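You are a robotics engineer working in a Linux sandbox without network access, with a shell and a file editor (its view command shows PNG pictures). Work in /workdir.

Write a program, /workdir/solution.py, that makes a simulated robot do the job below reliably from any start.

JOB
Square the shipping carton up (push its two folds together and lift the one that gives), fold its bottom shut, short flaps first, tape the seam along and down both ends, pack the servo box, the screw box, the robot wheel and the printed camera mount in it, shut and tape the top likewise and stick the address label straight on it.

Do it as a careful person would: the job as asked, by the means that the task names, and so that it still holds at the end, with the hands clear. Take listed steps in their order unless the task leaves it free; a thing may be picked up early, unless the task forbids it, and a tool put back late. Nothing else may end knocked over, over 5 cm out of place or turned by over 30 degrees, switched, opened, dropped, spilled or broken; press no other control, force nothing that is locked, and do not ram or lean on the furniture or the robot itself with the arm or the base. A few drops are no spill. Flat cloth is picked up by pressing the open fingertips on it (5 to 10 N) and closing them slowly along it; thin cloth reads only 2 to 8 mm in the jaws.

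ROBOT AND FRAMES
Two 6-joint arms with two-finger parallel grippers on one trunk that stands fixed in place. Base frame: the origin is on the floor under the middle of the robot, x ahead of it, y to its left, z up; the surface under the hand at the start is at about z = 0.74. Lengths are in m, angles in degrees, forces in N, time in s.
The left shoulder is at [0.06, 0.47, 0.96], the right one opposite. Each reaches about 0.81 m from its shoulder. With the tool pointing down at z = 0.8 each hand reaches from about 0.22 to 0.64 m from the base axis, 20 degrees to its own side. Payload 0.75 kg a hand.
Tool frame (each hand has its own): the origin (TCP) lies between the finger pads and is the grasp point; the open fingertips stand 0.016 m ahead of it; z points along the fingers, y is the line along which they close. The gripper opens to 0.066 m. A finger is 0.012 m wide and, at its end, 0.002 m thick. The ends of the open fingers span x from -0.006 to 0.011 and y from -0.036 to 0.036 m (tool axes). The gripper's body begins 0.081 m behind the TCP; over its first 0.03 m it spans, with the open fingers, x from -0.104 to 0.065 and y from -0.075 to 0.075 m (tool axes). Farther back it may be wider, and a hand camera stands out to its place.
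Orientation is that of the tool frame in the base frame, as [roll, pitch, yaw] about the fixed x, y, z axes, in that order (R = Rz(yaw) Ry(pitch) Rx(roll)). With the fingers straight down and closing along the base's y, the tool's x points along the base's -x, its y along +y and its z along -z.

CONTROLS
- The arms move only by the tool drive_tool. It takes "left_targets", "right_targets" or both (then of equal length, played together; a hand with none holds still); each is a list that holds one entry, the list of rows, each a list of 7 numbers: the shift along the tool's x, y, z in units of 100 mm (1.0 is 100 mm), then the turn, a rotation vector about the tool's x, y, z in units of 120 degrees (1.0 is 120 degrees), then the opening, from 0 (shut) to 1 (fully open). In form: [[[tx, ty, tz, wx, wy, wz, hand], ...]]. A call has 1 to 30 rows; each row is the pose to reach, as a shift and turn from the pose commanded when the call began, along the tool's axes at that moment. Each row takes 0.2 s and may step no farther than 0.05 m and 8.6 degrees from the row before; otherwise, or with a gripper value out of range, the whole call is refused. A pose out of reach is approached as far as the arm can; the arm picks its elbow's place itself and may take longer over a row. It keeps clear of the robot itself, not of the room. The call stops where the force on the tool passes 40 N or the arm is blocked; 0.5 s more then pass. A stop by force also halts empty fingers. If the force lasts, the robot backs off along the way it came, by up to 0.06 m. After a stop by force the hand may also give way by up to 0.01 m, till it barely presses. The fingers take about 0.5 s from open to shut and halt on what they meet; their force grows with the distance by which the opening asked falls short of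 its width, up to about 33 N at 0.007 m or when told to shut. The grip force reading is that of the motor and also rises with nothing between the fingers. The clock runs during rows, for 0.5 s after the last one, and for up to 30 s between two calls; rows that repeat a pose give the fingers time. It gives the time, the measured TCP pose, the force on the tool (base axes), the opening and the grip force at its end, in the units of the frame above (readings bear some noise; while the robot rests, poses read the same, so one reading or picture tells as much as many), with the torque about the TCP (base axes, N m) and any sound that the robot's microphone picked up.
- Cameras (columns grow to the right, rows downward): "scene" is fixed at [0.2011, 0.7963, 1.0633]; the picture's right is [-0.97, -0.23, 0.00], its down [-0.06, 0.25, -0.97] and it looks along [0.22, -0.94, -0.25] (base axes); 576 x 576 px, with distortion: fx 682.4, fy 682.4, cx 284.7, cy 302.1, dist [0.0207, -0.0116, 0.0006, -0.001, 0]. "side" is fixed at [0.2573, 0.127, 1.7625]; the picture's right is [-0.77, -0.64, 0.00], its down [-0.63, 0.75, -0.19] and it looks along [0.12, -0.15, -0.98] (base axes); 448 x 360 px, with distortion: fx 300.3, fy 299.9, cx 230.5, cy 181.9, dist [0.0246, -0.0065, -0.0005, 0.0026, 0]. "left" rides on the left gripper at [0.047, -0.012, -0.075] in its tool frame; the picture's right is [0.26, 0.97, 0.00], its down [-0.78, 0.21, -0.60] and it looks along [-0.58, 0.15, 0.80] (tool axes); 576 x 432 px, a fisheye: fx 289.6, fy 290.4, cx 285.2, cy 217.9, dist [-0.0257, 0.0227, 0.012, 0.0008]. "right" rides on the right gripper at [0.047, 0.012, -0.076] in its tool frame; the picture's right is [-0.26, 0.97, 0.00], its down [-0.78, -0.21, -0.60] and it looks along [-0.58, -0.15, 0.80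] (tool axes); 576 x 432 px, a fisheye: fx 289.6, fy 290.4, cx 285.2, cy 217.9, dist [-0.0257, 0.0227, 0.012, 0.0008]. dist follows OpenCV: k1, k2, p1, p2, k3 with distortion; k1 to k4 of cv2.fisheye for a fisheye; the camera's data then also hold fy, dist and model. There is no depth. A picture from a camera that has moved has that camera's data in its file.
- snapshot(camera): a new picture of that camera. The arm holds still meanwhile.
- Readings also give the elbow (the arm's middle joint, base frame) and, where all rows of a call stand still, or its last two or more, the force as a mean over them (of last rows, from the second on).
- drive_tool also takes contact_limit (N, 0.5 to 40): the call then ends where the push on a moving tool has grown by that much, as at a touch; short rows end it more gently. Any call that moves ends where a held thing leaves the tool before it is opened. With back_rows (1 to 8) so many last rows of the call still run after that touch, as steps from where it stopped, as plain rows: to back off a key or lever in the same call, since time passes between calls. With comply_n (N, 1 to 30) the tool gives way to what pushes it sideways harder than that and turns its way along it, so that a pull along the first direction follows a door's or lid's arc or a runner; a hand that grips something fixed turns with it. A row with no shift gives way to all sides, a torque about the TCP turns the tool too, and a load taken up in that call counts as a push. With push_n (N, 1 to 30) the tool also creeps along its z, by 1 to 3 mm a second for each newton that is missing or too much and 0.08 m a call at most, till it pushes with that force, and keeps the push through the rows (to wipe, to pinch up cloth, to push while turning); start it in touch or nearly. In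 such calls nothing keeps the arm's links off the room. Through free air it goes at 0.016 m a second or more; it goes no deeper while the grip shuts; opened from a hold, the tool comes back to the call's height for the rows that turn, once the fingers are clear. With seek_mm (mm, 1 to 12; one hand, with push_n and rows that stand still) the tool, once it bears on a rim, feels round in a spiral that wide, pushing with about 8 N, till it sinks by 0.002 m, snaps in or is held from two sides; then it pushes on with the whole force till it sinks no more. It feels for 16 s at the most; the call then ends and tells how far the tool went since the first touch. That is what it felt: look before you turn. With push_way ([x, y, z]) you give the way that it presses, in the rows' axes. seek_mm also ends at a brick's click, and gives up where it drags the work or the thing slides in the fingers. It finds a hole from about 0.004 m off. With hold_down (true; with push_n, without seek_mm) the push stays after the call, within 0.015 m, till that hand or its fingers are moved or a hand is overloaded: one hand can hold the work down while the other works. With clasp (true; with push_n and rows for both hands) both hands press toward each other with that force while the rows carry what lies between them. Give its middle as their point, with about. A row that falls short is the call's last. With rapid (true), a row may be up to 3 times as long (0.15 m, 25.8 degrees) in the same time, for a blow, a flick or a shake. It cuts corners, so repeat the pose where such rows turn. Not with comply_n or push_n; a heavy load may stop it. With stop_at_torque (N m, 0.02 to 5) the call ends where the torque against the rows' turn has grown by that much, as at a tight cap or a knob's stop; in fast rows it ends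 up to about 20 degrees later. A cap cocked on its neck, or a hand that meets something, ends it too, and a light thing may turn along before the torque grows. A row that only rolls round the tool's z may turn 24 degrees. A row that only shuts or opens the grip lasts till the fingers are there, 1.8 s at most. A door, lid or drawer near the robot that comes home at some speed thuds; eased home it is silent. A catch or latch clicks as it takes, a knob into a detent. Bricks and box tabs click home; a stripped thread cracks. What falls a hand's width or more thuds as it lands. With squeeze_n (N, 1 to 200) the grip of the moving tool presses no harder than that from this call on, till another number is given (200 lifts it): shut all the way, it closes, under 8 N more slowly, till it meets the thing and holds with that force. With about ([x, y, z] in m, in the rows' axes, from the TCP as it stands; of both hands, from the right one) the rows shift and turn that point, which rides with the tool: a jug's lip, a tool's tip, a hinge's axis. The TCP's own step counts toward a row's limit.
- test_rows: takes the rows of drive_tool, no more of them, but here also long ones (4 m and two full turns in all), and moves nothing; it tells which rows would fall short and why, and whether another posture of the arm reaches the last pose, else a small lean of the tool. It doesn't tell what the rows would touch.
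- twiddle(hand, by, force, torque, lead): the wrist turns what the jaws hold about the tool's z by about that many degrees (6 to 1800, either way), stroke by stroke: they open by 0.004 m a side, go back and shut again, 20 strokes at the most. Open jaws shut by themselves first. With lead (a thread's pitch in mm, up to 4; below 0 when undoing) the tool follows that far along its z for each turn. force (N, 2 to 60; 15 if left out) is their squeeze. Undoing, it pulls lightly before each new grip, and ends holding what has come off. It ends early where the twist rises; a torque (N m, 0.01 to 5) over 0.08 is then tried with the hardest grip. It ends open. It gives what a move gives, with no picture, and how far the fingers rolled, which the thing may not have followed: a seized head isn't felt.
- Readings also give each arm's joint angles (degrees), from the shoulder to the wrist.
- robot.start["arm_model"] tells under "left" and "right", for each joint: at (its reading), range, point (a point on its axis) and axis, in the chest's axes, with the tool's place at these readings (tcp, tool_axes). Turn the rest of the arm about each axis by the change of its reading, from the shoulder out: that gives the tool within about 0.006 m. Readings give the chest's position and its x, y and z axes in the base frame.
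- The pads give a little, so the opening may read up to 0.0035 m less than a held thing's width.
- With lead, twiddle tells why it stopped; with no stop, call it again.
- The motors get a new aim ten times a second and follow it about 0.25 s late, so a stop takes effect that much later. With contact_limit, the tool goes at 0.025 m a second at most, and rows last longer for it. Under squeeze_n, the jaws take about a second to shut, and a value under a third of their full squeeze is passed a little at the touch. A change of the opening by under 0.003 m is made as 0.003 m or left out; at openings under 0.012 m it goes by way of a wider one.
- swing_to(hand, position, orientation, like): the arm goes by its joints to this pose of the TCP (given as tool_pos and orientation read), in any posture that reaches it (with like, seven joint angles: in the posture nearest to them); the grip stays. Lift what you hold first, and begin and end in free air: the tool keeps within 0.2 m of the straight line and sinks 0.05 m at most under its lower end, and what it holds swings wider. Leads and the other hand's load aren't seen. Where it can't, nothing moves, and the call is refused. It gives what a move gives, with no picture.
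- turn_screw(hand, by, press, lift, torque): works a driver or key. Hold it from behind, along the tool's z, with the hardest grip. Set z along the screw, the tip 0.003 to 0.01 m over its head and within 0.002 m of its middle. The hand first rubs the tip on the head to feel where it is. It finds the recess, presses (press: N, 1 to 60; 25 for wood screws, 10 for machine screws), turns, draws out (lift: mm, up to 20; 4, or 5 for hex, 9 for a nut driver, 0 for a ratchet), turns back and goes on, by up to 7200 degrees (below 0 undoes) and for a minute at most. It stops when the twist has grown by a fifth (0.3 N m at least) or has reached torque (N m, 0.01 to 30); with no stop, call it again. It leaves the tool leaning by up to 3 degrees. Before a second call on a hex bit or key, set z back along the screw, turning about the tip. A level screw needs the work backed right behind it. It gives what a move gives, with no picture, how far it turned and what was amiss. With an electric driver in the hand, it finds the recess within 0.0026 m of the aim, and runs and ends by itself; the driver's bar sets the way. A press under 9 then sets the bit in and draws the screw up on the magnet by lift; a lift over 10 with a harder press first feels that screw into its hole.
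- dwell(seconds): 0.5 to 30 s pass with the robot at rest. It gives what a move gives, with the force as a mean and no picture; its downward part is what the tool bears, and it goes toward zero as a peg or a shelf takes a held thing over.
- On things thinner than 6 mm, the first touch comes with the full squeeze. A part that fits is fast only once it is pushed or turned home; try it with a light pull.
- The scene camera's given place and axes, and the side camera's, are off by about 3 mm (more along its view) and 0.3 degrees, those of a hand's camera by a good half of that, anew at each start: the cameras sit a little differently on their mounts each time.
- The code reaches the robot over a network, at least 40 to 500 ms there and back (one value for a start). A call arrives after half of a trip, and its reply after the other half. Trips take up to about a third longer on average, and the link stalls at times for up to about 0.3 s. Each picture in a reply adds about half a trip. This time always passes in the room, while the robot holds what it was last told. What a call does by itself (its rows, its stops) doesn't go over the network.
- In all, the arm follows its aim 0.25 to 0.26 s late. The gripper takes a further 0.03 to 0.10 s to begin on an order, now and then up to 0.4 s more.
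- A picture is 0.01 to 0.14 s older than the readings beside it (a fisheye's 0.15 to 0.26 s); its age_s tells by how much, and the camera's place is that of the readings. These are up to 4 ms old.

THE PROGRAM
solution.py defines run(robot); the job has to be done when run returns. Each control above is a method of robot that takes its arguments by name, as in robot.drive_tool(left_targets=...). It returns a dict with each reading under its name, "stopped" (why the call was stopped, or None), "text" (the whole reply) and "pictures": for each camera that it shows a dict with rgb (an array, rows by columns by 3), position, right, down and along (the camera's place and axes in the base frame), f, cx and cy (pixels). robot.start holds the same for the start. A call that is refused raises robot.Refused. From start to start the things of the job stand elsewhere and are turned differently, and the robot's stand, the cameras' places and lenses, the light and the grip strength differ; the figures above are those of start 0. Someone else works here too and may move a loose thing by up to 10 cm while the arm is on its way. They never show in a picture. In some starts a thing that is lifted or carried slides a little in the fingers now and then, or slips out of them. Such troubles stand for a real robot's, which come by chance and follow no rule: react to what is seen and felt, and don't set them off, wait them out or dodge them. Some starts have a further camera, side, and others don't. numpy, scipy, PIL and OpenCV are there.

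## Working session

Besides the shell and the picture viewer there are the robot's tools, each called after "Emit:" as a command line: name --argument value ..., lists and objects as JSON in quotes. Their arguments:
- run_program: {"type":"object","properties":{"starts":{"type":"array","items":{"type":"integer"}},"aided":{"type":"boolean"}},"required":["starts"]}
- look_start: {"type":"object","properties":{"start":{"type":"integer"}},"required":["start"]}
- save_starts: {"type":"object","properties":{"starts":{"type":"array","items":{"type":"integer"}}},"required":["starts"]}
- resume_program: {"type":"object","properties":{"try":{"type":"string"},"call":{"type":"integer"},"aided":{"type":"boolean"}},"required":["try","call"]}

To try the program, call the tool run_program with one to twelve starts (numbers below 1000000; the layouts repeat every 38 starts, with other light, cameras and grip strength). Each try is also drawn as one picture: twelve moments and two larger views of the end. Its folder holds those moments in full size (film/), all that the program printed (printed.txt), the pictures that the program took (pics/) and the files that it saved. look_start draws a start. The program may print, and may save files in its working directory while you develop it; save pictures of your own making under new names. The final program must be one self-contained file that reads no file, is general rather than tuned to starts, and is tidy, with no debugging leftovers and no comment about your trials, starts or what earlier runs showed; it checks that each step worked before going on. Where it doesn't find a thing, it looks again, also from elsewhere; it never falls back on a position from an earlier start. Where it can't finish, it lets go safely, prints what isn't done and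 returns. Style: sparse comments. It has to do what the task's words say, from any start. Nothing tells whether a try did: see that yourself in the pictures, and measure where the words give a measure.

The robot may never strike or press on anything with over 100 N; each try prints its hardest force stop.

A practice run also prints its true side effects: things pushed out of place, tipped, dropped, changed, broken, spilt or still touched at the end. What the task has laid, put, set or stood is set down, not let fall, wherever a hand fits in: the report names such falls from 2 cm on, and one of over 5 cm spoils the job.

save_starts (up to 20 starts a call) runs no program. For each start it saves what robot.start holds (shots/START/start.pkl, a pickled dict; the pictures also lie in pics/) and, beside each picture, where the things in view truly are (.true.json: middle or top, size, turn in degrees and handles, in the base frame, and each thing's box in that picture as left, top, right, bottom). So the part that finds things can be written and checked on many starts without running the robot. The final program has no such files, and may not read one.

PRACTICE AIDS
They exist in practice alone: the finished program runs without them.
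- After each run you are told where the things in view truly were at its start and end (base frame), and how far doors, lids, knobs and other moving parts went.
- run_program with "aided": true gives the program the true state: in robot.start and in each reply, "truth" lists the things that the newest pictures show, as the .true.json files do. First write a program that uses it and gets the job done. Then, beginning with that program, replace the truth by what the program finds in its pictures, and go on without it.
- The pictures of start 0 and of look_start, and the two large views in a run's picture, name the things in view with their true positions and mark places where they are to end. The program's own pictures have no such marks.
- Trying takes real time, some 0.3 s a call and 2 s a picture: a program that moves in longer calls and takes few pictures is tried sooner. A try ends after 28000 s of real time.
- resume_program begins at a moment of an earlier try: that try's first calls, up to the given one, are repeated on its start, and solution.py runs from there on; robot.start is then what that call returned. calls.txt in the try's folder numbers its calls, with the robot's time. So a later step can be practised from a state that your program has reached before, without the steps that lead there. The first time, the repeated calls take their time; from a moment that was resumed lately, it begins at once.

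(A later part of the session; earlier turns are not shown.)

```bash
cd /workdir; ls; wc -l src/*.py
```

```text
__pycache__
armfit.py
b.sh
boxes.pkl
calib.py
calib2.py
calib3.py
calib4.py
chk.py
ck.py
col.py
dims.py
ed.py
exp
faults.pkl
g1.py
g2.py
lay.py
lay2.py
layouts.pkl
mk.sh
old
pics
runs
s.sh
sag.py
sag2.py
shots
sm.py
solution.py
src
start0
stiff.py
t1.py
t10.py
t11.py
t12.py
t13.py
t14.py
t15.py
t16.py
t2.py
t3.py
t4.py
t5.py
t6.py
t7.py
t8.py
t9.py
tab.py
tools.py
v
   235 src/bot.py
   106 src/cam.py
    93 src/dbg.py
   122 src/job1.py
   198 src/job2.py
    97 src/job3.py
   108 src/job4.py
   144 src/job5.py
   134 src/job6.py
   108 src/job7.py
   167 src/kin.py
    22 src/main.py
   111 src/main_dev.py
    79 src/plan.py
    36 src/room.py
   105 src/scene.py
   193 src/see.py
    73 src/shapes.py
  2131 total
```

```bash
cd /workdir; cat src/bot.py src/plan.py src/room.py
```

```text
# -------------------------------------------------------------------- arms

YIELD = vec(0.65, 0.121, 0.095, 0.35, 0.3, 1.0)
DRAG, DRAG_PER_TORQUE = vec(0.13, 0.17, 0.46, 0.17, 0.2, 0.25), vec(0, 0.07, 0, 0.3, 0, 0)
FAULTS = np.r_[1.2, 0.3, 0.3, 3.0, 2.0, 3.0, [0.002] * 3, [0.003] * 3, [0.005] * 3]
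OPEN, TIP = 0.066, 0.016
FREE = np.zeros(3)


def between(a, b, t):
    return (a[0] + (b[0] - a[0]) * t, a[1] @ spun(rotvec(a[1].T @ b[1]) * t), *(u + (v - u) * t for u, v in zip(a[2:], b[2:])))


class Arm:
    """One arm in true coordinates: it allows for its joints' offsets, sag and friction."""

    def __init__(self, side, reply):
        self.side, self.name = side, 'left' if side == LEFT else 'right'
        self.faults, self.way = 0 * FAULTS, np.zeros(6)
        self.white = self.fingers = None
        self.nose, self.weight = FREE, 0
        self.read(reply)
        self.opening = self.gap
        self.rest()

    def read(self, reply):
        R = Rot.from_euler('xyz', reply[self.name + '_orientation'], degrees=True).as_matrix()
        self.reading = vec(*reply[self.name + '_tool_pos']), R
        rough = np.delete(vec(*reply[self.name + '_joint angles']), 2)
        fine = follow(self.side, rough, *self.reading)
        self.angles = fine if fine is not None and np.abs(fine - rough).max() < 0.3 else rough
        self.gap, self.force = reply[self.name + '_finger_gap'], vec(*reply[self.name + '_ft_force'])

    def rest(self):
        self.sent, self.goal, self.aim = self.reading, self.pose, self.q
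        self.trim, self.push = np.zeros(6), FREE

    def recalibrate(self, faults):
        self.aim, self.faults = self.aim + (faults - self.faults)[:6], faults
        self.goal = self.posed(self.aim)

    def posed(self, q):
        p, R = forward(self.side, q)
        return p + self.faults[12:], R

    def solve(self, q, p, R):
        return follow(self.side, q, p - self.faults[12:], R)

    @property
    def q(self):
        return self.angles + self.faults[:6]

    @property
    def pose(self):
        return self.posed(self.q)

    @property
    def short(self):
        return self.goal[0] - self.pose[0]

    def command(self, p, R, push):
        """What to send so that the tool comes to a pose and pushes there with a force."""
        q = self.solve(self.aim, p, R)
        if q is None or margin(q) < -2:
            raise Failed('the %s hand cannot reach %s' % (self.name, np.round(p, 2)))
        self.way = np.clip(self.way + (q - self.aim) / 0.15, -1, 1)
        self.trim = self.trim * math.exp(-norm(q - self.aim) / 150)
        self.aim, self.goal, self.push = q, (p, R), push
        load = torques(self.side, q, [(push, self.nose), (self.weight * Z, self.nose / 2)])
        q = q - self.faults[:6] + YIELD * load + self.way * (DRAG + DRAG_PER_TORQUE * np.abs(load)) + self.trim
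        q[2] = max(q[2], 13)
        return forward(self.side, q)

    def correct(self, gain=1.0, most=6.0):
        error = self.aim - self.q
        error[np.abs(error) < 0.1] = 0
        self.way = np.where(error * self.way < 0, np.sign(error), self.way)
        self.trim = np.clip(self.trim + gain * error, -most, most)

    def postures(self, poses):
        return postures(self.side, [(pose[0] - self.faults[12:], pose[1]) for pose in poses])

    def ease(self, poses):
        return max((least for _, least in self.postures(poses)), default=-np.inf)


class Robot:
    def __init__(self, robot):
        self.api = robot
        self.left, self.right = self.arms = Arm(LEFT, robot.start), Arm(RIGHT, robot.start)
        self.heard, self.stopped = '', None

    def take(self, reply):
        for arm in self.arms:
            arm.read(reply)
        self.heard += ' '.join(line for line in reply['text'].split('\n') if line.startswith('heard')) + ' '
        return reply

    def move(self, ways, step=0.04, spin=7.0, insist=0, **options):
        """Takes each arm through its waypoints (place, axes, opening, push); None keeps a value. False if stopped."""
        now = {arm: (*arm.goal, arm.opening, arm.push) for arm in ways}
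        rows = []
        for k in range(max(map(len, ways.values()))):
            then = {}
            for arm, way in ways.items():
                point = (tuple(way[min(k, len(way) - 1)]) + (None,) * 4)[:4]
                then[arm] = tuple(old if new is None else new for old, new in zip(now[arm], point))
            n = math.ceil(max(max(norm(then[arm][0] - now[arm][0]) / step, angle_between(then[arm][1], now[arm][1]) / spin,
                                  norm(then[arm][3] - now[arm][3]) / 4, 0.5) for arm in ways) - 1e-6)
            rows += [{arm: between(now[arm], then[arm], (i + 1) / n) for arm in ways} for i in range(n)]
            now = then
        self.heard = ''
        for _ in range(insist + 1):
            kept = {arm: dict(vars(arm)) for arm in ways}
            try:
                orders = [{arm: (*arm.command(p, R, push), gap) for arm, (p, R, gap, push) in row.items()} for row in rows]
            except Failed:
                for arm in ways:
                    vars(arm).update(kept[arm])
                raise
            rows = rows[self.play(orders, **options):]
            if not rows:
                return True
        return False

    def play(self, orders, **options):
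        """Sends the orders in steps that the controls accept; gives how many of them were carried out."""
        last = {arm: (*arm.sent, arm.opening) for arm in self.arms}
        steps = []
        for k, order in enumerate(orders):
            order = {**last, **order}
            n = math.ceil(max(max(norm(order[arm][0] - last[arm][0]) / 0.0495, angle_between(order[arm][1], last[arm][1]) / 8.5, 1)
                              for arm in last))
            steps += [(k, {arm: between(last[arm], order[arm], (i + 1) / n) for arm in last}) for i in range(n)]
            last = order
        size = math.ceil(len(steps) / math.ceil(len(steps) / 30))
        for i in range(0, len(steps), size):
            part, targets = steps[i:i + size], {}
            for arm in last:
                p0, R0 = arm.sent
                targets[arm.name + '_targets'] = [[
                    [*map(float, R0.T @ (p - p0) * 10), *map(float, np.degrees(rotvec(R0.T @ R)) / 120), float(np.clip(gap / OPEN, 0, 1))]
                    for p, R, gap in (row[arm] for _, row in part)]]
            reply = self.take(self.api.drive_tool(**targets, **options))
            self.stopped = reply['stopped']
            row = re.search(r'stopped in row (\d+)', reply['text'])
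            k, reached = part[min(int(row[1]), len(part)) - 1 if row else -1]
            for arm in last:
                *arm.sent, arm.opening = reached[arm]
                if self.stopped:
                    arm.rest()
                elif arm.name + ' hand out of reach' in reply['text']:
                    arm.sent = arm.reading
            if self.stopped:
                return k
        return len(orders)

    def settle(self, *arms, within=0.002, tries=2):
        for _ in range(tries):
            off = [arm for arm in arms if norm(arm.short) > within]
            if off:
                for arm in off:
                    arm.correct()
                self.move({arm: [()] for arm in off})

    def grip(self, arm, opening, **options):
        return self.move({arm: [(None, None, opening)] * 2}, **options)

    def wait(self, seconds):
        self.take(self.api.dwell(seconds=seconds))

    def swing(self, arm, q):
        kept = dict(vars(arm))
        arm.aim, arm.trim = q, np.zeros(6)
        p, R = arm.command(*arm.posed(q), FREE)
        try:
            reply = self.take(self.api.swing_to(hand=arm.name, position=p.tolist(), like=np.insert(q, 2, 0).tolist(),
                                                orientation=Rot.from_matrix(R).as_euler('xyz', degrees=True).tolist()))
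        except self.api.Refused:
            vars(arm).update(kept)
            return False
        arm.sent = p, R
        if reply['stopped']:
            arm.rest()
        return not reply['stopped']

    def route(self, arm, path, height, opening):
        """Waypoints to the start of a path in a posture that suits it; where only a swing gets there, the arm swings now."""
        p, R = path[0][:2]
        first, last = (highest(arm, *pose, height) for pose in (arm.goal, (p, R)))
        for q, least in sorted(arm.postures(path), key=lambda k: -min(k[1], 14) - k[1] / 100 - 4 * (k[0][4] * arm.aim[4] > 0)):
            if least < -5:
                break
            q0, q1, start, end = arm.solve(arm.aim, *first), arm.solve(q, *last), first[0], last[0]
            shares = np.linspace(0, 1, math.ceil(max(norm(end - start) / 0.04, np.abs(q1 - q0).max() / 7, 1)) + 1)[1:]
            bowed = [(*arm.posed(q0 + (q1 - q0) * t), opening) for t in shares]
            straight = [(start + (end - start) * t, pose[1], opening) for t, pose in zip(shares, bowed)]
            for way in (straight, bowed):
                if joins(arm, [first] + way, q1) and min(pose[0][2] for pose in way) > min(start[2], end[2]) - 0.02:
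                    return [first] + way + [(p, R, opening)]
            self.move({arm: [first]})
            if self.swing(arm, q1):
                return [(p, R, opening)]
        raise Failed('the %s hand cannot reach %s' % (arm.name, np.round(p, 2)))

    def travel(self, paths, height, opening=None):
        """Brings each arm to the start of its path by way of a safe height."""
        ways = {arm: self.route(arm, path, height, opening) for arm, path in paths.items()}
        longest = max(map(len, ways.values()))
        ways = {arm: way[:-1] + (way[-2:-1] or [()]) * (longest - len(way)) + way[-1:] for arm, way in ways.items()}
        return self.move(ways, step=0.045, spin=8)

    def look(self, arm):
        shot = Shot(self.api.snapshot(camera=arm.name)['pictures'][arm.name], arm.white, arm)
        shot.fingers = arm.fingers if arm.gap > 0.06 else None
        return shot


def highest(arm, p, R, height):
    """The pose over p, up to a height and leaning as little as may be, that the arm still reaches."""
    axis = np.cross(p - shoulder(arm.side), Z)
    poses = ((vec(p[0], p[1], z), turn(axis, lean) @ R) for z in np.arange(height, p[2], -0.02) for lean in range(0, 41, 8))
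    least = min(arm.ease([(p, R)]) - 1, 4)
    return next((pose for pose in poses if arm.ease([(p, R), pose]) > least), (p, R))


def joins(arm, way, end):
    q = arm.aim
    for pose in way:
        q = arm.solve(q, *pose[:2])
        if q is None or margin(q) < 2 or abs(q[4]) < 8:
            return False
    return np.abs(q - end).max() < 20


# ----------------------------------------------------------------- planning

def grasps(name):
    """Turn against the item, dip and width of each grip on two opposite sides."""
    colour, size = ITEMS[name]
    turns = range(0, 360, 30) if colour == 'orange' else (90, 270) if colour == 'yellow' else (0, 180, 90, 270)
    return [(k, dip, size[0] if k % 180 else size[1]) for k in turns for dip in (90, 78, 66, 54, 42, 102, 114)
            if size[0] < 0.06 or k % 180 == 0]


def holding(place, grasp, floor=TABLE):
    return vec(place[0], place[1], floor + 0.021), pointing(place[2] + grasp[0], grasp[1])


def hover(pose, by=0.1):
    return pose[0] + by * unit(Z - pose[1][:, 2]), pose[1]


def moved(pose, by):
    return (pose[0] + by, *pose[1:])


def edge_on(tip, azimuth, dip, across=None):
    """Shut fingers with the flat of their tip ahead, the camera towards the robot."""
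    return by_tip(tip, frame(slant(heading(azimuth), dip), x=heading(wrap(azimuth + 90, 180) + 180 if across is None else across)))


def by_pad(spot, azimuth, dip, gap):
    """Open fingers, one over the other, with the end of the lower one's pad at a spot."""
    p, R = edge_on(spot, azimuth, dip)
    return p + R[:, 1] * np.sign(R[2, 1]) * gap / 2, R, gap


def near_fold(place, skew, dip=55, raised=0.0):
    """The left hand at the fold that stays down; raised turns that fold up about the front wall's other end."""
    tip = vec(place[0], place[1], TABLE + 0.001) + heading(place[2]) * (LONG / 2 - 0.003 - LONG * cos(raised)) + Z * LONG * sin(raised)
    return edge_on(tip, place[2] + skew, 55 + (dip - 55) * raised / 50)


def far_fold(place, square):
    """The right hand with the edge of its tip in the fold that rises."""
    tip = vec(place[0], place[1], TABLE + 0.0077) + heading(place[2]) * (LONG / 2 + 0.003 + WIDE * cos(square))
    return edge_on(tip + Z * (WIDE - 0.017) * sin(square), place[2] + 180, 70)


def stand_path(start, end, depth, along, dip):
    """The left hand on the upper flap while the tube turns from its front wall onto the end that is depth from its middle."""
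    path = []
    for t in np.linspace(0, 1, 10):
        x, y, yaw = start[:3] + (end - start[:3]) * t
        u, tip = heading(yaw), 90 * t
        centre = vec(x, y, TABLE + 0.0785 * cos(tip) + depth * sin(tip))
        path.append((centre + turn(u, 90 - tip) @ (along * u + 0.0769 * heading(yaw + 90) + 0.115 * Z),
                     turn(u, min(90 - tip, 72)) @ pointing(yaw, dip)))
    return path


def standing_up(arm, start, end, depth):
    return max((stand_path(start, end, depth, *grip) for grip in ((-0.04, 50), (-0.055, 50), (-0.055, 42), (-0.055, 57), (-0.06, 35))),
               key=lambda path: min(arm.ease(path), 14))


def pressing(places, along, dip):
    """The open right hand on one spot of the flat carton at each of its places."""
    tips = [vec(x, y, TABLE + 0.009) + along * heading(yaw) for x, y, yaw in places]
    azimuth = bearing(tips[0] + tips[-1] - 2 * shoulder(RIGHT)) - (places[0][2] + places[-1][2]) / 2
    return [by_tip(tip, pointing(azimuth + place[2], dip)) for tip, place in zip(tips, places)]


def on_label(end, yaw, dip, skew):
    """The left hand on the faces of the label's end, which slopes down by dip."""
    R = turn(heading(yaw + 90), dip) @ frame(heading(yaw + skew), x=heading(yaw + skew - 90))
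    return by_tip(end + 0.013 * slant(heading(yaw), dip), R)


SLOTS = {'servo box': (-0.03, 1), 'screw box': (-0.025, -1), 'robot wheel': (0.045, -1), 'camera mount': (0.035, 1)}
ROUND_ABOUT = 'robot wheel', 'camera mount'


# ---------------------------------------------------------------- clearance

def solid(x, y, yaw, size, ahead=0.0, aside=0.0):
    """A cuboid that stands on the table: its centre, axes and half size."""
    axes = turn(Z, yaw)
    return vec(x, y, TABLE) + axes @ vec(ahead, aside, size[2] / 2), axes, vec(*size) / 2


def clearance(points, solids):
    return min((np.linalg.norm(np.maximum(np.abs((points - centre) @ axes) - half, 0), axis=1).min()
                for centre, axes, half in solids), default=1.0)


def hand_points(poses, opening):
    fingers = [(x, s * (opening / 2 + out), z) for s in (1, -1) for x in (-0.006, 0.008)
               for out, z in ((0.002, TIP), (0.008, -0.01), (0.016, -0.035), (0.026, -0.06))]
    rail = [(x, y, z) for x in (-0.03, 0.022) for y in (-0.075, -0.04, 0, 0.04, 0.075) for z in (-0.081, -0.105)]
    bracket = [(x, y, z) for y in (-0.021, 0.021) for x, z in ((-0.065, -0.085), (-0.104, -0.098), (-0.104, -0.135))]
    camera = [(0.065, y, z) for y in (-0.025, 0.025) for z in (-0.078, -0.11)]
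    own = np.array(fingers + rail + bracket + camera)
    return np.concatenate([pose[0] + own @ pose[1].T for pose in poses])


def footprint(x, y, yaw, length, width, ahead=0.0):
    u, w = np.meshgrid(np.linspace(-0.5, 0.5, 13) * length + ahead, np.linspace(-0.5, 0.5, 9) * width)
    return vec(x, y, TABLE + 0.005) + np.outer(u, heading(yaw)) + np.outer(w, heading(yaw + 90))


def flat_print(place):
    return footprint(*place, 0.366, 0.252, WIDE / 2)


def by_tip(tip, R):
    return tip - TIP * R[:, 2], R
```

```bash
cd /workdir; cat src/job1.py src/job2.py
```

```text
# ------------------------------------------------------------------ the job

SURVEY = (((0.34, 0.10, 1.03, -25, 95), (0.32, -0.47, 1.05, 0, 95)), ((0.33, 0.24, 1.05, -10, 102), (0.36, -0.22, 1.06, 0, 104)),
          ((0.42, 0.14, 1.0, -90, 62), (0.42, -0.33, 1.0, 90, 66)), ((0.30, 0.12, 1.02, -10, 66), (0.30, -0.25, 1.02, 5, 68)))
FARTHER = (((0.33, 0.02, 1.02, -50, 80), (0.33, -0.58, 1.03, -20, 85)), ((0.42, 0.3, 1.03, -20, 85), (0.38, -0.1, 1.02, 40, 80)))
HIGH = 1.05


def posed(x, y, z, azimuth, dip):
    return vec(x, y, z), pointing(azimuth, dip)


class Bench:
    """Knows where the things lie, and moves the items and the flat carton about."""

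    def __init__(self, robot):
        self.bot = Robot(robot)
        self.left, self.right = self.arms = self.bot.arms
        self.items, self.held, self.gun, self.label = {}, {}, None, None
        self.height, self.body = 0.9, []

    def views(self, stations):
        shots = {arm: [] for arm in self.arms}
        for station in stations:
            self.bot.travel({arm: [posed(*where)] for arm, where in zip(self.arms, station)}, 0, OPEN)
            for arm in self.arms:
                shots[arm].append(self.bot.look(arm))
        return shots

    def survey(self):
        for arm in self.arms:
            self.bot.swing(arm, arm.q)
        shots = {arm: [] for arm in self.arms}
        for stations in (SURVEY, FARTHER, SURVEY):
            for arm, more in self.views(stations).items():
                shots[arm] += more
                arm.white = np.median([shot.white for shot in shots[arm]], 0)
                dark = np.max([shot.light for shot in shots[arm]], 0) < -0.6
                arm.fingers = cv2.dilate(dark.astype(np.float32), np.ones((5, 5)))
                for shot in shots[arm]:
                    shot.balance(arm.white)
                    shot.fingers = arm.fingers
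            faults = calibrate(self.arms, shots)
            if faults is None:
                continue
            for arm, found in zip(self.arms, faults):
                arm.recalibrate(found)
            every = shots[self.left] + shots[self.right]
            self.flat, self.label, self.gun = find_flat(every), find_label(every), find_gun(every)
            self.items = {name: find_item(every, name) for name in ITEMS}
            if not any(place is None for place in (self.flat, self.label, self.gun, *self.items.values())):
                self.front, self.end = find_rims(every)
                self.tube = np.r_[self.flat, 0]
                return self.choose_site()
        raise Failed('the carton, the items, the label and the tape gun were not all found')

    def fixtures(self):
        return [solid(0, 0, 0, (0.36, 1.4, 0.1)), solid(*self.label, (0.122, 0.122, 0.078), 0.026), solid(*self.label, (*LABEL, 0.078)),
                solid(*self.gun, (0.13, 0.03, 0.048), -0.09, -0.018), solid(*self.gun, (0.07, 0.104, 0.058), 0.036, 0.01),
                solid(*self.gun, (0.104, 0.07, 0.058), 0.036, 0.01), solid(*self.gun, (0.07, 0.06, 0.058), 0.12, -0.033)]

    def loose(self, but=None):
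        return [solid(*place, ITEMS[name][1]) for name, place in self.items.items() if name != but]

    def watch(self, target, arms=None, wide=1.0):
        """Pictures of a spot from both sides."""
        paths = {}
        for arm in arms or self.arms:
            azimuth = bearing(target - shoulder(arm.side))
            options = [(target - wide * far * slant(heading(azimuth + k), dip), pointing(azimuth + k, dip + 10))
                       for dip in (62, 52, 42, 72, 32) for k in (0, -20, 20) for far in (0.24, 0.3)]
            paths[arm] = [next((pose for pose in options if arm.ease([pose]) > 12 and pose[0][2] > target[2] + 0.15),
                               max(options, key=lambda pose: arm.ease([pose])))]
        self.bot.travel(paths, self.height, OPEN)
        return [self.bot.look(arm) for arm in paths]

    def rest(self, *arms):
        self.bot.travel({arm: [posed(0.3, 0.36 * arm.side, HIGH, -25 * arm.side, 85)] for arm in arms}, HIGH, OPEN)

    def choose_site(self):
        """Where the carton is to stand: in reach of both hands, with room to be turned."""
        def cost(p):
            return abs(p[1] + 0.14) + abs(p[0] - 0.35) + 5 * max(0, 0.15 - clearance(p[None], self.fixtures()))
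        spots = grid((self.front + 0.1, 0.45), (-0.25, -0.09), 0.005).reshape(-1, 3)
        self.site = np.r_[min(spots, key=cost)[:2], -82]
        self.dock = vec(self.front + 0.05, self.site[1] + 0.18)

    def opening(self, place, slack=1.0):
        """How the left hand leans if the carton can be opened and stood up from this place, else None."""
        solids = self.fixtures()
        spread = flat_print(place)
        if spread[:, 0].max() > max(0.59, flat_print(self.flat)[:, 0].max()) or place[0] < self.front + 0.075 * slack:
            return None
        fars = [far_fold(place, square) for square in (0, 45, 90)]
        back = 0.015 * heading(place[2])
        if clearance(spread, solids) < 0.01 * slack - 0.004 or clearance(hand_points(fars + [moved(fars[0], back)], 0), solids) < 0.012 * slack:
            return None
        if self.right.ease(fars) < 16 * slack:
            return None
        if any(clearance(footprint(*(place + (self.site - place) * t), 0.22, 0.252 - 0.07 * t), solids) < 0.012 * slack for t in (0.3, 0.6)):
            return None
        for skew in sorted((0, -12, -24), key=lambda skew: -min(self.left.ease([near_fold(place, skew)]), 19)):
            low = near_fold(place, skew)
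            if self.left.ease([low]) > 14 * slack and clearance(hand_points([low, moved(low, -back)], 0), solids) > 0.015 * slack:
                for dip in (55, 45, 35):
                    if self.left.ease([near_fold(place, skew, dip, raised) for raised in (0, 25, 52)]) > 10 * slack:
                        return (skew, dip) if self.left.ease(standing_up(self.left, place, self.site, ON_FLAPS)) > 7 * slack else None
        return None

    def choose_flat(self):
        """The place nearest to where the flat carton lies from which it can be opened."""
        if self.opening(self.flat, 0.8):
            return self.flat
        places = [vec(x, y, yaw) for x in np.arange(0.3, 0.47, 0.015) for y in np.arange(-0.24, 0.03, 0.015) for yaw in range(-115, -59, 5)]
        places.sort(key=lambda place: norm((place - self.flat) * (1, 1, 0.003)))
        for slack in (1.3, 1.0, 0.6):
            for place in places:
                if self.opening(place, slack):
                    return place
        raise Failed('there is no room to open the carton')

    def obstacles(self, but=None):
        return self.fixtures() + self.loose(but) + self.body

    def grade(self, arm, poses, opening, solids):
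        """One where the arm is at ease in these poses and the hand well clear, below zero where they are impossible."""
        ease = arm.ease(poses) / 12
        return min(ease, clearance(hand_points(poses, opening), solids) / 0.012 - 0.2, 1) if ease > 0 else -1

    def plan_shift(self, arm, name, targets, floor=TABLE, solids=None):
        """The grade, grip and target with which an item is moved best."""
        best, around_it = (-1, None, None), self.obstacles(name)
        for grasp in grasps(name):
            pose, lean = holding(self.items[name], grasp), abs(grasp[1] - 90) / 200
            first = self.grade(arm, [hover(pose), pose], min(grasp[2] + 0.02, OPEN), around_it)
            for k, target in enumerate(targets):
                if first - lean - k / 500 <= max(best[0], 0):
                    break
                pose = holding(target, grasp, floor)
                second = self.grade(arm, [hover(pose), pose], grasp[2] + 0.012, around_it if solids is None else solids)
                best = max(best, (min(first, second) - lean - k / 500, grasp, target), key=lambda plan: plan[0])
        return best

    def search(self, name):
        for wide in (1.0, 1.3):
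            place = find_item(self.watch(vec(*self.items[name][:2], TABLE), wide=wide), name, around(self.items[name], 0.2 * wide))
            if place is not None:
                break
        else:
            place = find_item(sum(self.views(SURVEY + FARTHER).values(), []), name, ((0.2, 0.7), (-0.6, 0.45)))
        if place is None:
            raise Failed('the %s is not to be found' % name)
        self.items[name] = place
        self.rest(*self.arms)

    def pick(self, arm, name, grasp):
        """Looks again from close by and lifts the item; False if it is not where it was or does not come along."""
        opening = min(grasp[2] + 0.02, OPEN)
        pose = holding(self.items[name], grasp)
        self.bot.travel({arm: [hover(pose), pose]}, self.height, OPEN)
        place = find_item([self.bot.look(arm)], name, around(self.items[name]))
        if place is None:
            self.search(name)
            return False
        change = place - self.items[name]
        change[2] = 0 if name == 'robot wheel' else wrap(change[2], 180)
        self.items[name] = self.items[name] + change
        pose = holding(self.items[name], grasp)
        if norm(change * (1, 1, 0.001)) > 0.02 or arm.ease([hover(pose), pose]) < 1:
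            return False
        self.bot.move({arm: [(*hover(pose, 0.04), opening)]})
        self.bot.settle(arm)
        self.bot.move({arm: [pose]}, step=0.02)
        self.bot.settle(arm, within=0.003, tries=1)
        self.bot.grip(arm, 0, squeeze_n=10)
        self.held[arm] = name, grasp
        if abs(arm.gap - grasp[2]) < 0.006 and self.bot.move({arm: [moved(pose, 0.04 * Z)]}, step=0.02) and arm.gap > grasp[2] - 0.008:
            return True
        self.release(arm, pose, OPEN)
        return False

    def release(self, arm, pose, opening, rise=0.08):
        self.bot.move({arm: [(*pose, None)]}, step=0.02)
        self.open(arm, opening)
        self.bot.move({arm: [moved(pose, 0.03 * Z), moved(pose, rise * Z)]}, step=0.03)

    def open(self, arm, opening):
        self.bot.grip(arm, opening, squeeze_n=200)
        self.held.pop(arm, None)

    def put_back(self, arm):
        name, grasp = self.held[arm]
        pose = holding(self.items[name], grasp)
        self.bot.travel({arm: [moved(pose, 0.02 * Z), pose]}, self.height)
        self.release(arm, pose, min(grasp[2] + 0.016, OPEN))

    def shift(self, arm, name, grasp, target):
        """Moves an item to another place on the table; False if it has to be tried again."""
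        if not self.pick(arm, name, grasp):
            return False
        pose = holding(target, grasp)
        way = [arm.goal[0] + (pose[0] - arm.goal[0]) * t for t in np.linspace(0, 1, 12)]
        clear = clearance(np.array(way) * (1, 1, 0) + (TABLE + 0.04) * Z, self.fixtures()[1:] + [s for s in self.body if s[2][2] > 0.01]) > 0.1
        if not self.bot.travel({arm: [moved(pose, 0.02 * Z), pose]}, 0.82 if clear else self.height) or arm.gap < grasp[2] - 0.008:
            self.items[name] = np.r_[arm.goal[0][:2], 0]
            self.release(arm, arm.goal, OPEN)
            self.search(name)
            return False
        self.bot.settle(arm)
        self.release(arm, pose, min(grasp[2] + 0.016, OPEN))
        self.items[name] = target
        return True

    def nudge(self, name):
        """Pushes an item that no hand can take towards the middle of the left hand's reach."""
        place, solids, plans = self.items[name], self.obstacles(name), []
        spot, aim = vec(*place[:2], TABLE + 0.009), vec(0.36, 0.12, TABLE)
        for way, arm, dip in itertools.product(map(heading, range(0, 360, 20)), self.arms, (75, 60, 48, 38)):
            azimuth, end = bearing(spot - shoulder(arm.side)), spot + 0.06 * way
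            back = 0.05 + max(0, -way @ heading(azimuth)) * 0.035 * cos(dip) / sin(dip)
            path = [edge_on(tip, azimuth, dip, azimuth - 90 * arm.side) for tip in (spot - back * way, end - 0.03 * way)]
            if clearance(np.array([(spot + end) / 2, end]), [s for s in solids if s[2][:2].tolist() != (LABEL / 2).tolist()]) > 0.03:
                grade = self.grade(arm, [moved(path[0], 0.06 * Z)] + path, 0, solids)
                plans += [(min(grade, 0.6) / 5 - norm(end - aim), arm, path)] * int(grade > 0.1)
        if not plans:
            raise Failed('the %s is out of reach' % name)
        _, arm, path = max(plans, key=lambda plan: plan[0])
        self.bot.travel({arm: [moved(path[0], 0.02 * Z)] + path}, self.height, 0)
        self.bot.settle(arm)
        self.bot.move({arm: path + [moved(path[1], 0.06 * Z)]}, step=0.012)
        self.search(name)

    def standing_room(self):
        return solid(*self.site, (0.25, 0.22, 0.18))

    def handy(self, name, place):
        """Whether the left hand can still fetch an item from a place when the carton stands."""
        solids = self.fixtures() + [self.standing_room()]
        return any(self.grade(self.left, [hover(pose), pose], min(grasp[2] + 0.02, OPEN), solids) > 0.4
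                   for grasp in grasps(name) for pose in [holding(place, grasp)])

    def make_room(self, goal):
        """Moves the items that lie where the carton or the hands have to go."""
        lean = self.opening(goal, 0.6)
        low = near_fold(goal, *lean)
        ring = [self.site[:2] + r * heading(k)[:2] for r in (0.08, 0.15) for k in range(0, 360, 12)]
        busy = np.concatenate(
            [flat_print(self.flat + (goal - self.flat) * t) for t in (np.linspace(0.2, 1, 5) if goal is not self.flat else ())]
            + [footprint(*(goal + (self.site - goal) * t), 0.24, 0.26) for t in (0.3, 0.6)]
            + [hand_points([low, moved(low, -0.03 * heading(goal[2]))], 0) - 0.015 * Z, np.c_[ring, np.full(len(ring), TABLE)]])
        spare = np.concatenate([busy, flat_print(self.flat), footprint(*self.dock, 0, 0.1, 0.1)])
        for _ in range(14):
            names = [name for name, place in self.items.items()
                     if clearance(busy, [solid(*place, ITEMS[name][1])]) < 0.015 or not self.handy(name, place)]
            if not names:
                return
            for arms, avoid in ((self.arms, spare), ([self.right], flat_print(self.flat))):
                plans = [(*self.plan_shift(arm, name, self.parking(arm, name, avoid)), arm, name) for arm in arms for name in names]
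                grade, grasp, target, arm, name = max(plans, key=lambda plan: min(plan[0], 0.3) + plan[0] / 100 + plan[3].side / 20 * (plan[0] > 0))
                if grade > 0:
                    self.shift(arm, name, grasp, target)
                    break
            else:
                self.nudge(names[0])
            self.rest(self.right)
        raise Failed('the items could not be moved out of the way')

    def parking(self, arm, name, spare):
        """Free places for an item, the roomiest and nearest first, each with several turns."""
        others, spots = self.fixtures() + self.loose(name) + [self.standing_room()], []
        for p in grid((self.front + 0.05, 0.6), (-0.1, self.end - 0.045), 0.02).reshape(-1, 3):
            room = min(clearance(p[None], others) - 0.035, np.linalg.norm(spare - p, axis=1).min() - 0.04)
            far, left = (norm((p - shoulder(side))[:2]) for side in (arm.side, LEFT))
            if room > 0.012 and 0.22 < min(far, left) and max(far - 0.04, left) < 0.6:
                spots.append((0.2 * norm(p[:2] - self.items[name][:2]) + max(0, far - 0.52, left - 0.52) - min(room, 0.04), *p[:2]))
        places = (vec(x, y, yaw) for _, x, y in sorted(spots)[:30] for yaw in range(0, 360, 30))
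        free = (place for place in places if clearance(spare, [solid(*place, ITEMS[name][1])]) > 0.022 and self.handy(name, place))
        return list(itertools.islice(free, 48))

    def see_flat(self, guess):
        centre = vec(guess[0], guess[1], TABLE) + WIDE / 2 * heading(guess[2])
        for wide in (1.1, 1.3):
            shots = self.watch(centre, wide=wide)
            fit = best_fit(shots, lying, (guess, spot_flat(shots)), PLACE)
            if fit.share > 0.6:
                self.flat = fit.x
                return
        raise Failed('the flat carton is not to be seen')

    def drag(self, goal):
        """Presses the open right hand on the flat carton and slides it."""
        def places(lead):
            return [self.flat + (goal - self.flat) * (t, t, t ** lead) for t in np.linspace(0, 1, 7)]

        arm, solids = self.right, self.fixtures() + self.loose()
        way = max(map(places, (1, 2, 0.5)), key=lambda way: min(min(clearance(flat_print(p), self.fixtures()), 0.02) for p in way[2:]))
        paths = (pressing(way, along, dip) for along in (0.075, 0.1, 0.13) for dip in (86, 76, 66))
        path = max(paths, key=lambda path: self.grade(arm, [moved(path[0], 0.06 * Z)] + path[::3], OPEN, solids))
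        self.rest(self.left)
        self.bot.travel({arm: [moved(path[0], 0.02 * Z)] + path}, self.height, OPEN)
        self.bot.move({arm: [path[0], (None, None, None, -9 * Z)] + [(*pose, None, 5 * unit(pose[0] - before[0]) - 9 * Z)
                                                                    for before, pose in zip(path, path[1:])]}, step=0.012, spin=4, insist=2)
        self.bot.move({arm: [(*arm.pose, None, FREE), moved(arm.pose, 0.05 * Z)]}, step=0.025, insist=1)
        self.see_flat(goal)

    def lay_out(self):
        """Makes room and brings the flat carton to where both hands can open it."""
        for _ in range(6):
            self.body = [solid(*self.flat, (0.366, 0.252, 0.01), WIDE / 2)]
            before, goal = self.flat, self.choose_flat()
            self.make_room(goal)
            self.see_flat(before)
            if norm((self.flat - before) * (1, 1, 0.003)) < 0.02:
                if goal is not before:
                    self.drag(goal)
                if norm((self.flat - goal) * (1, 1, 0.003)) < 0.02 and self.opening(self.flat, 0.6):
                    return
        raise Failed('the flat carton could not be brought within reach')
```

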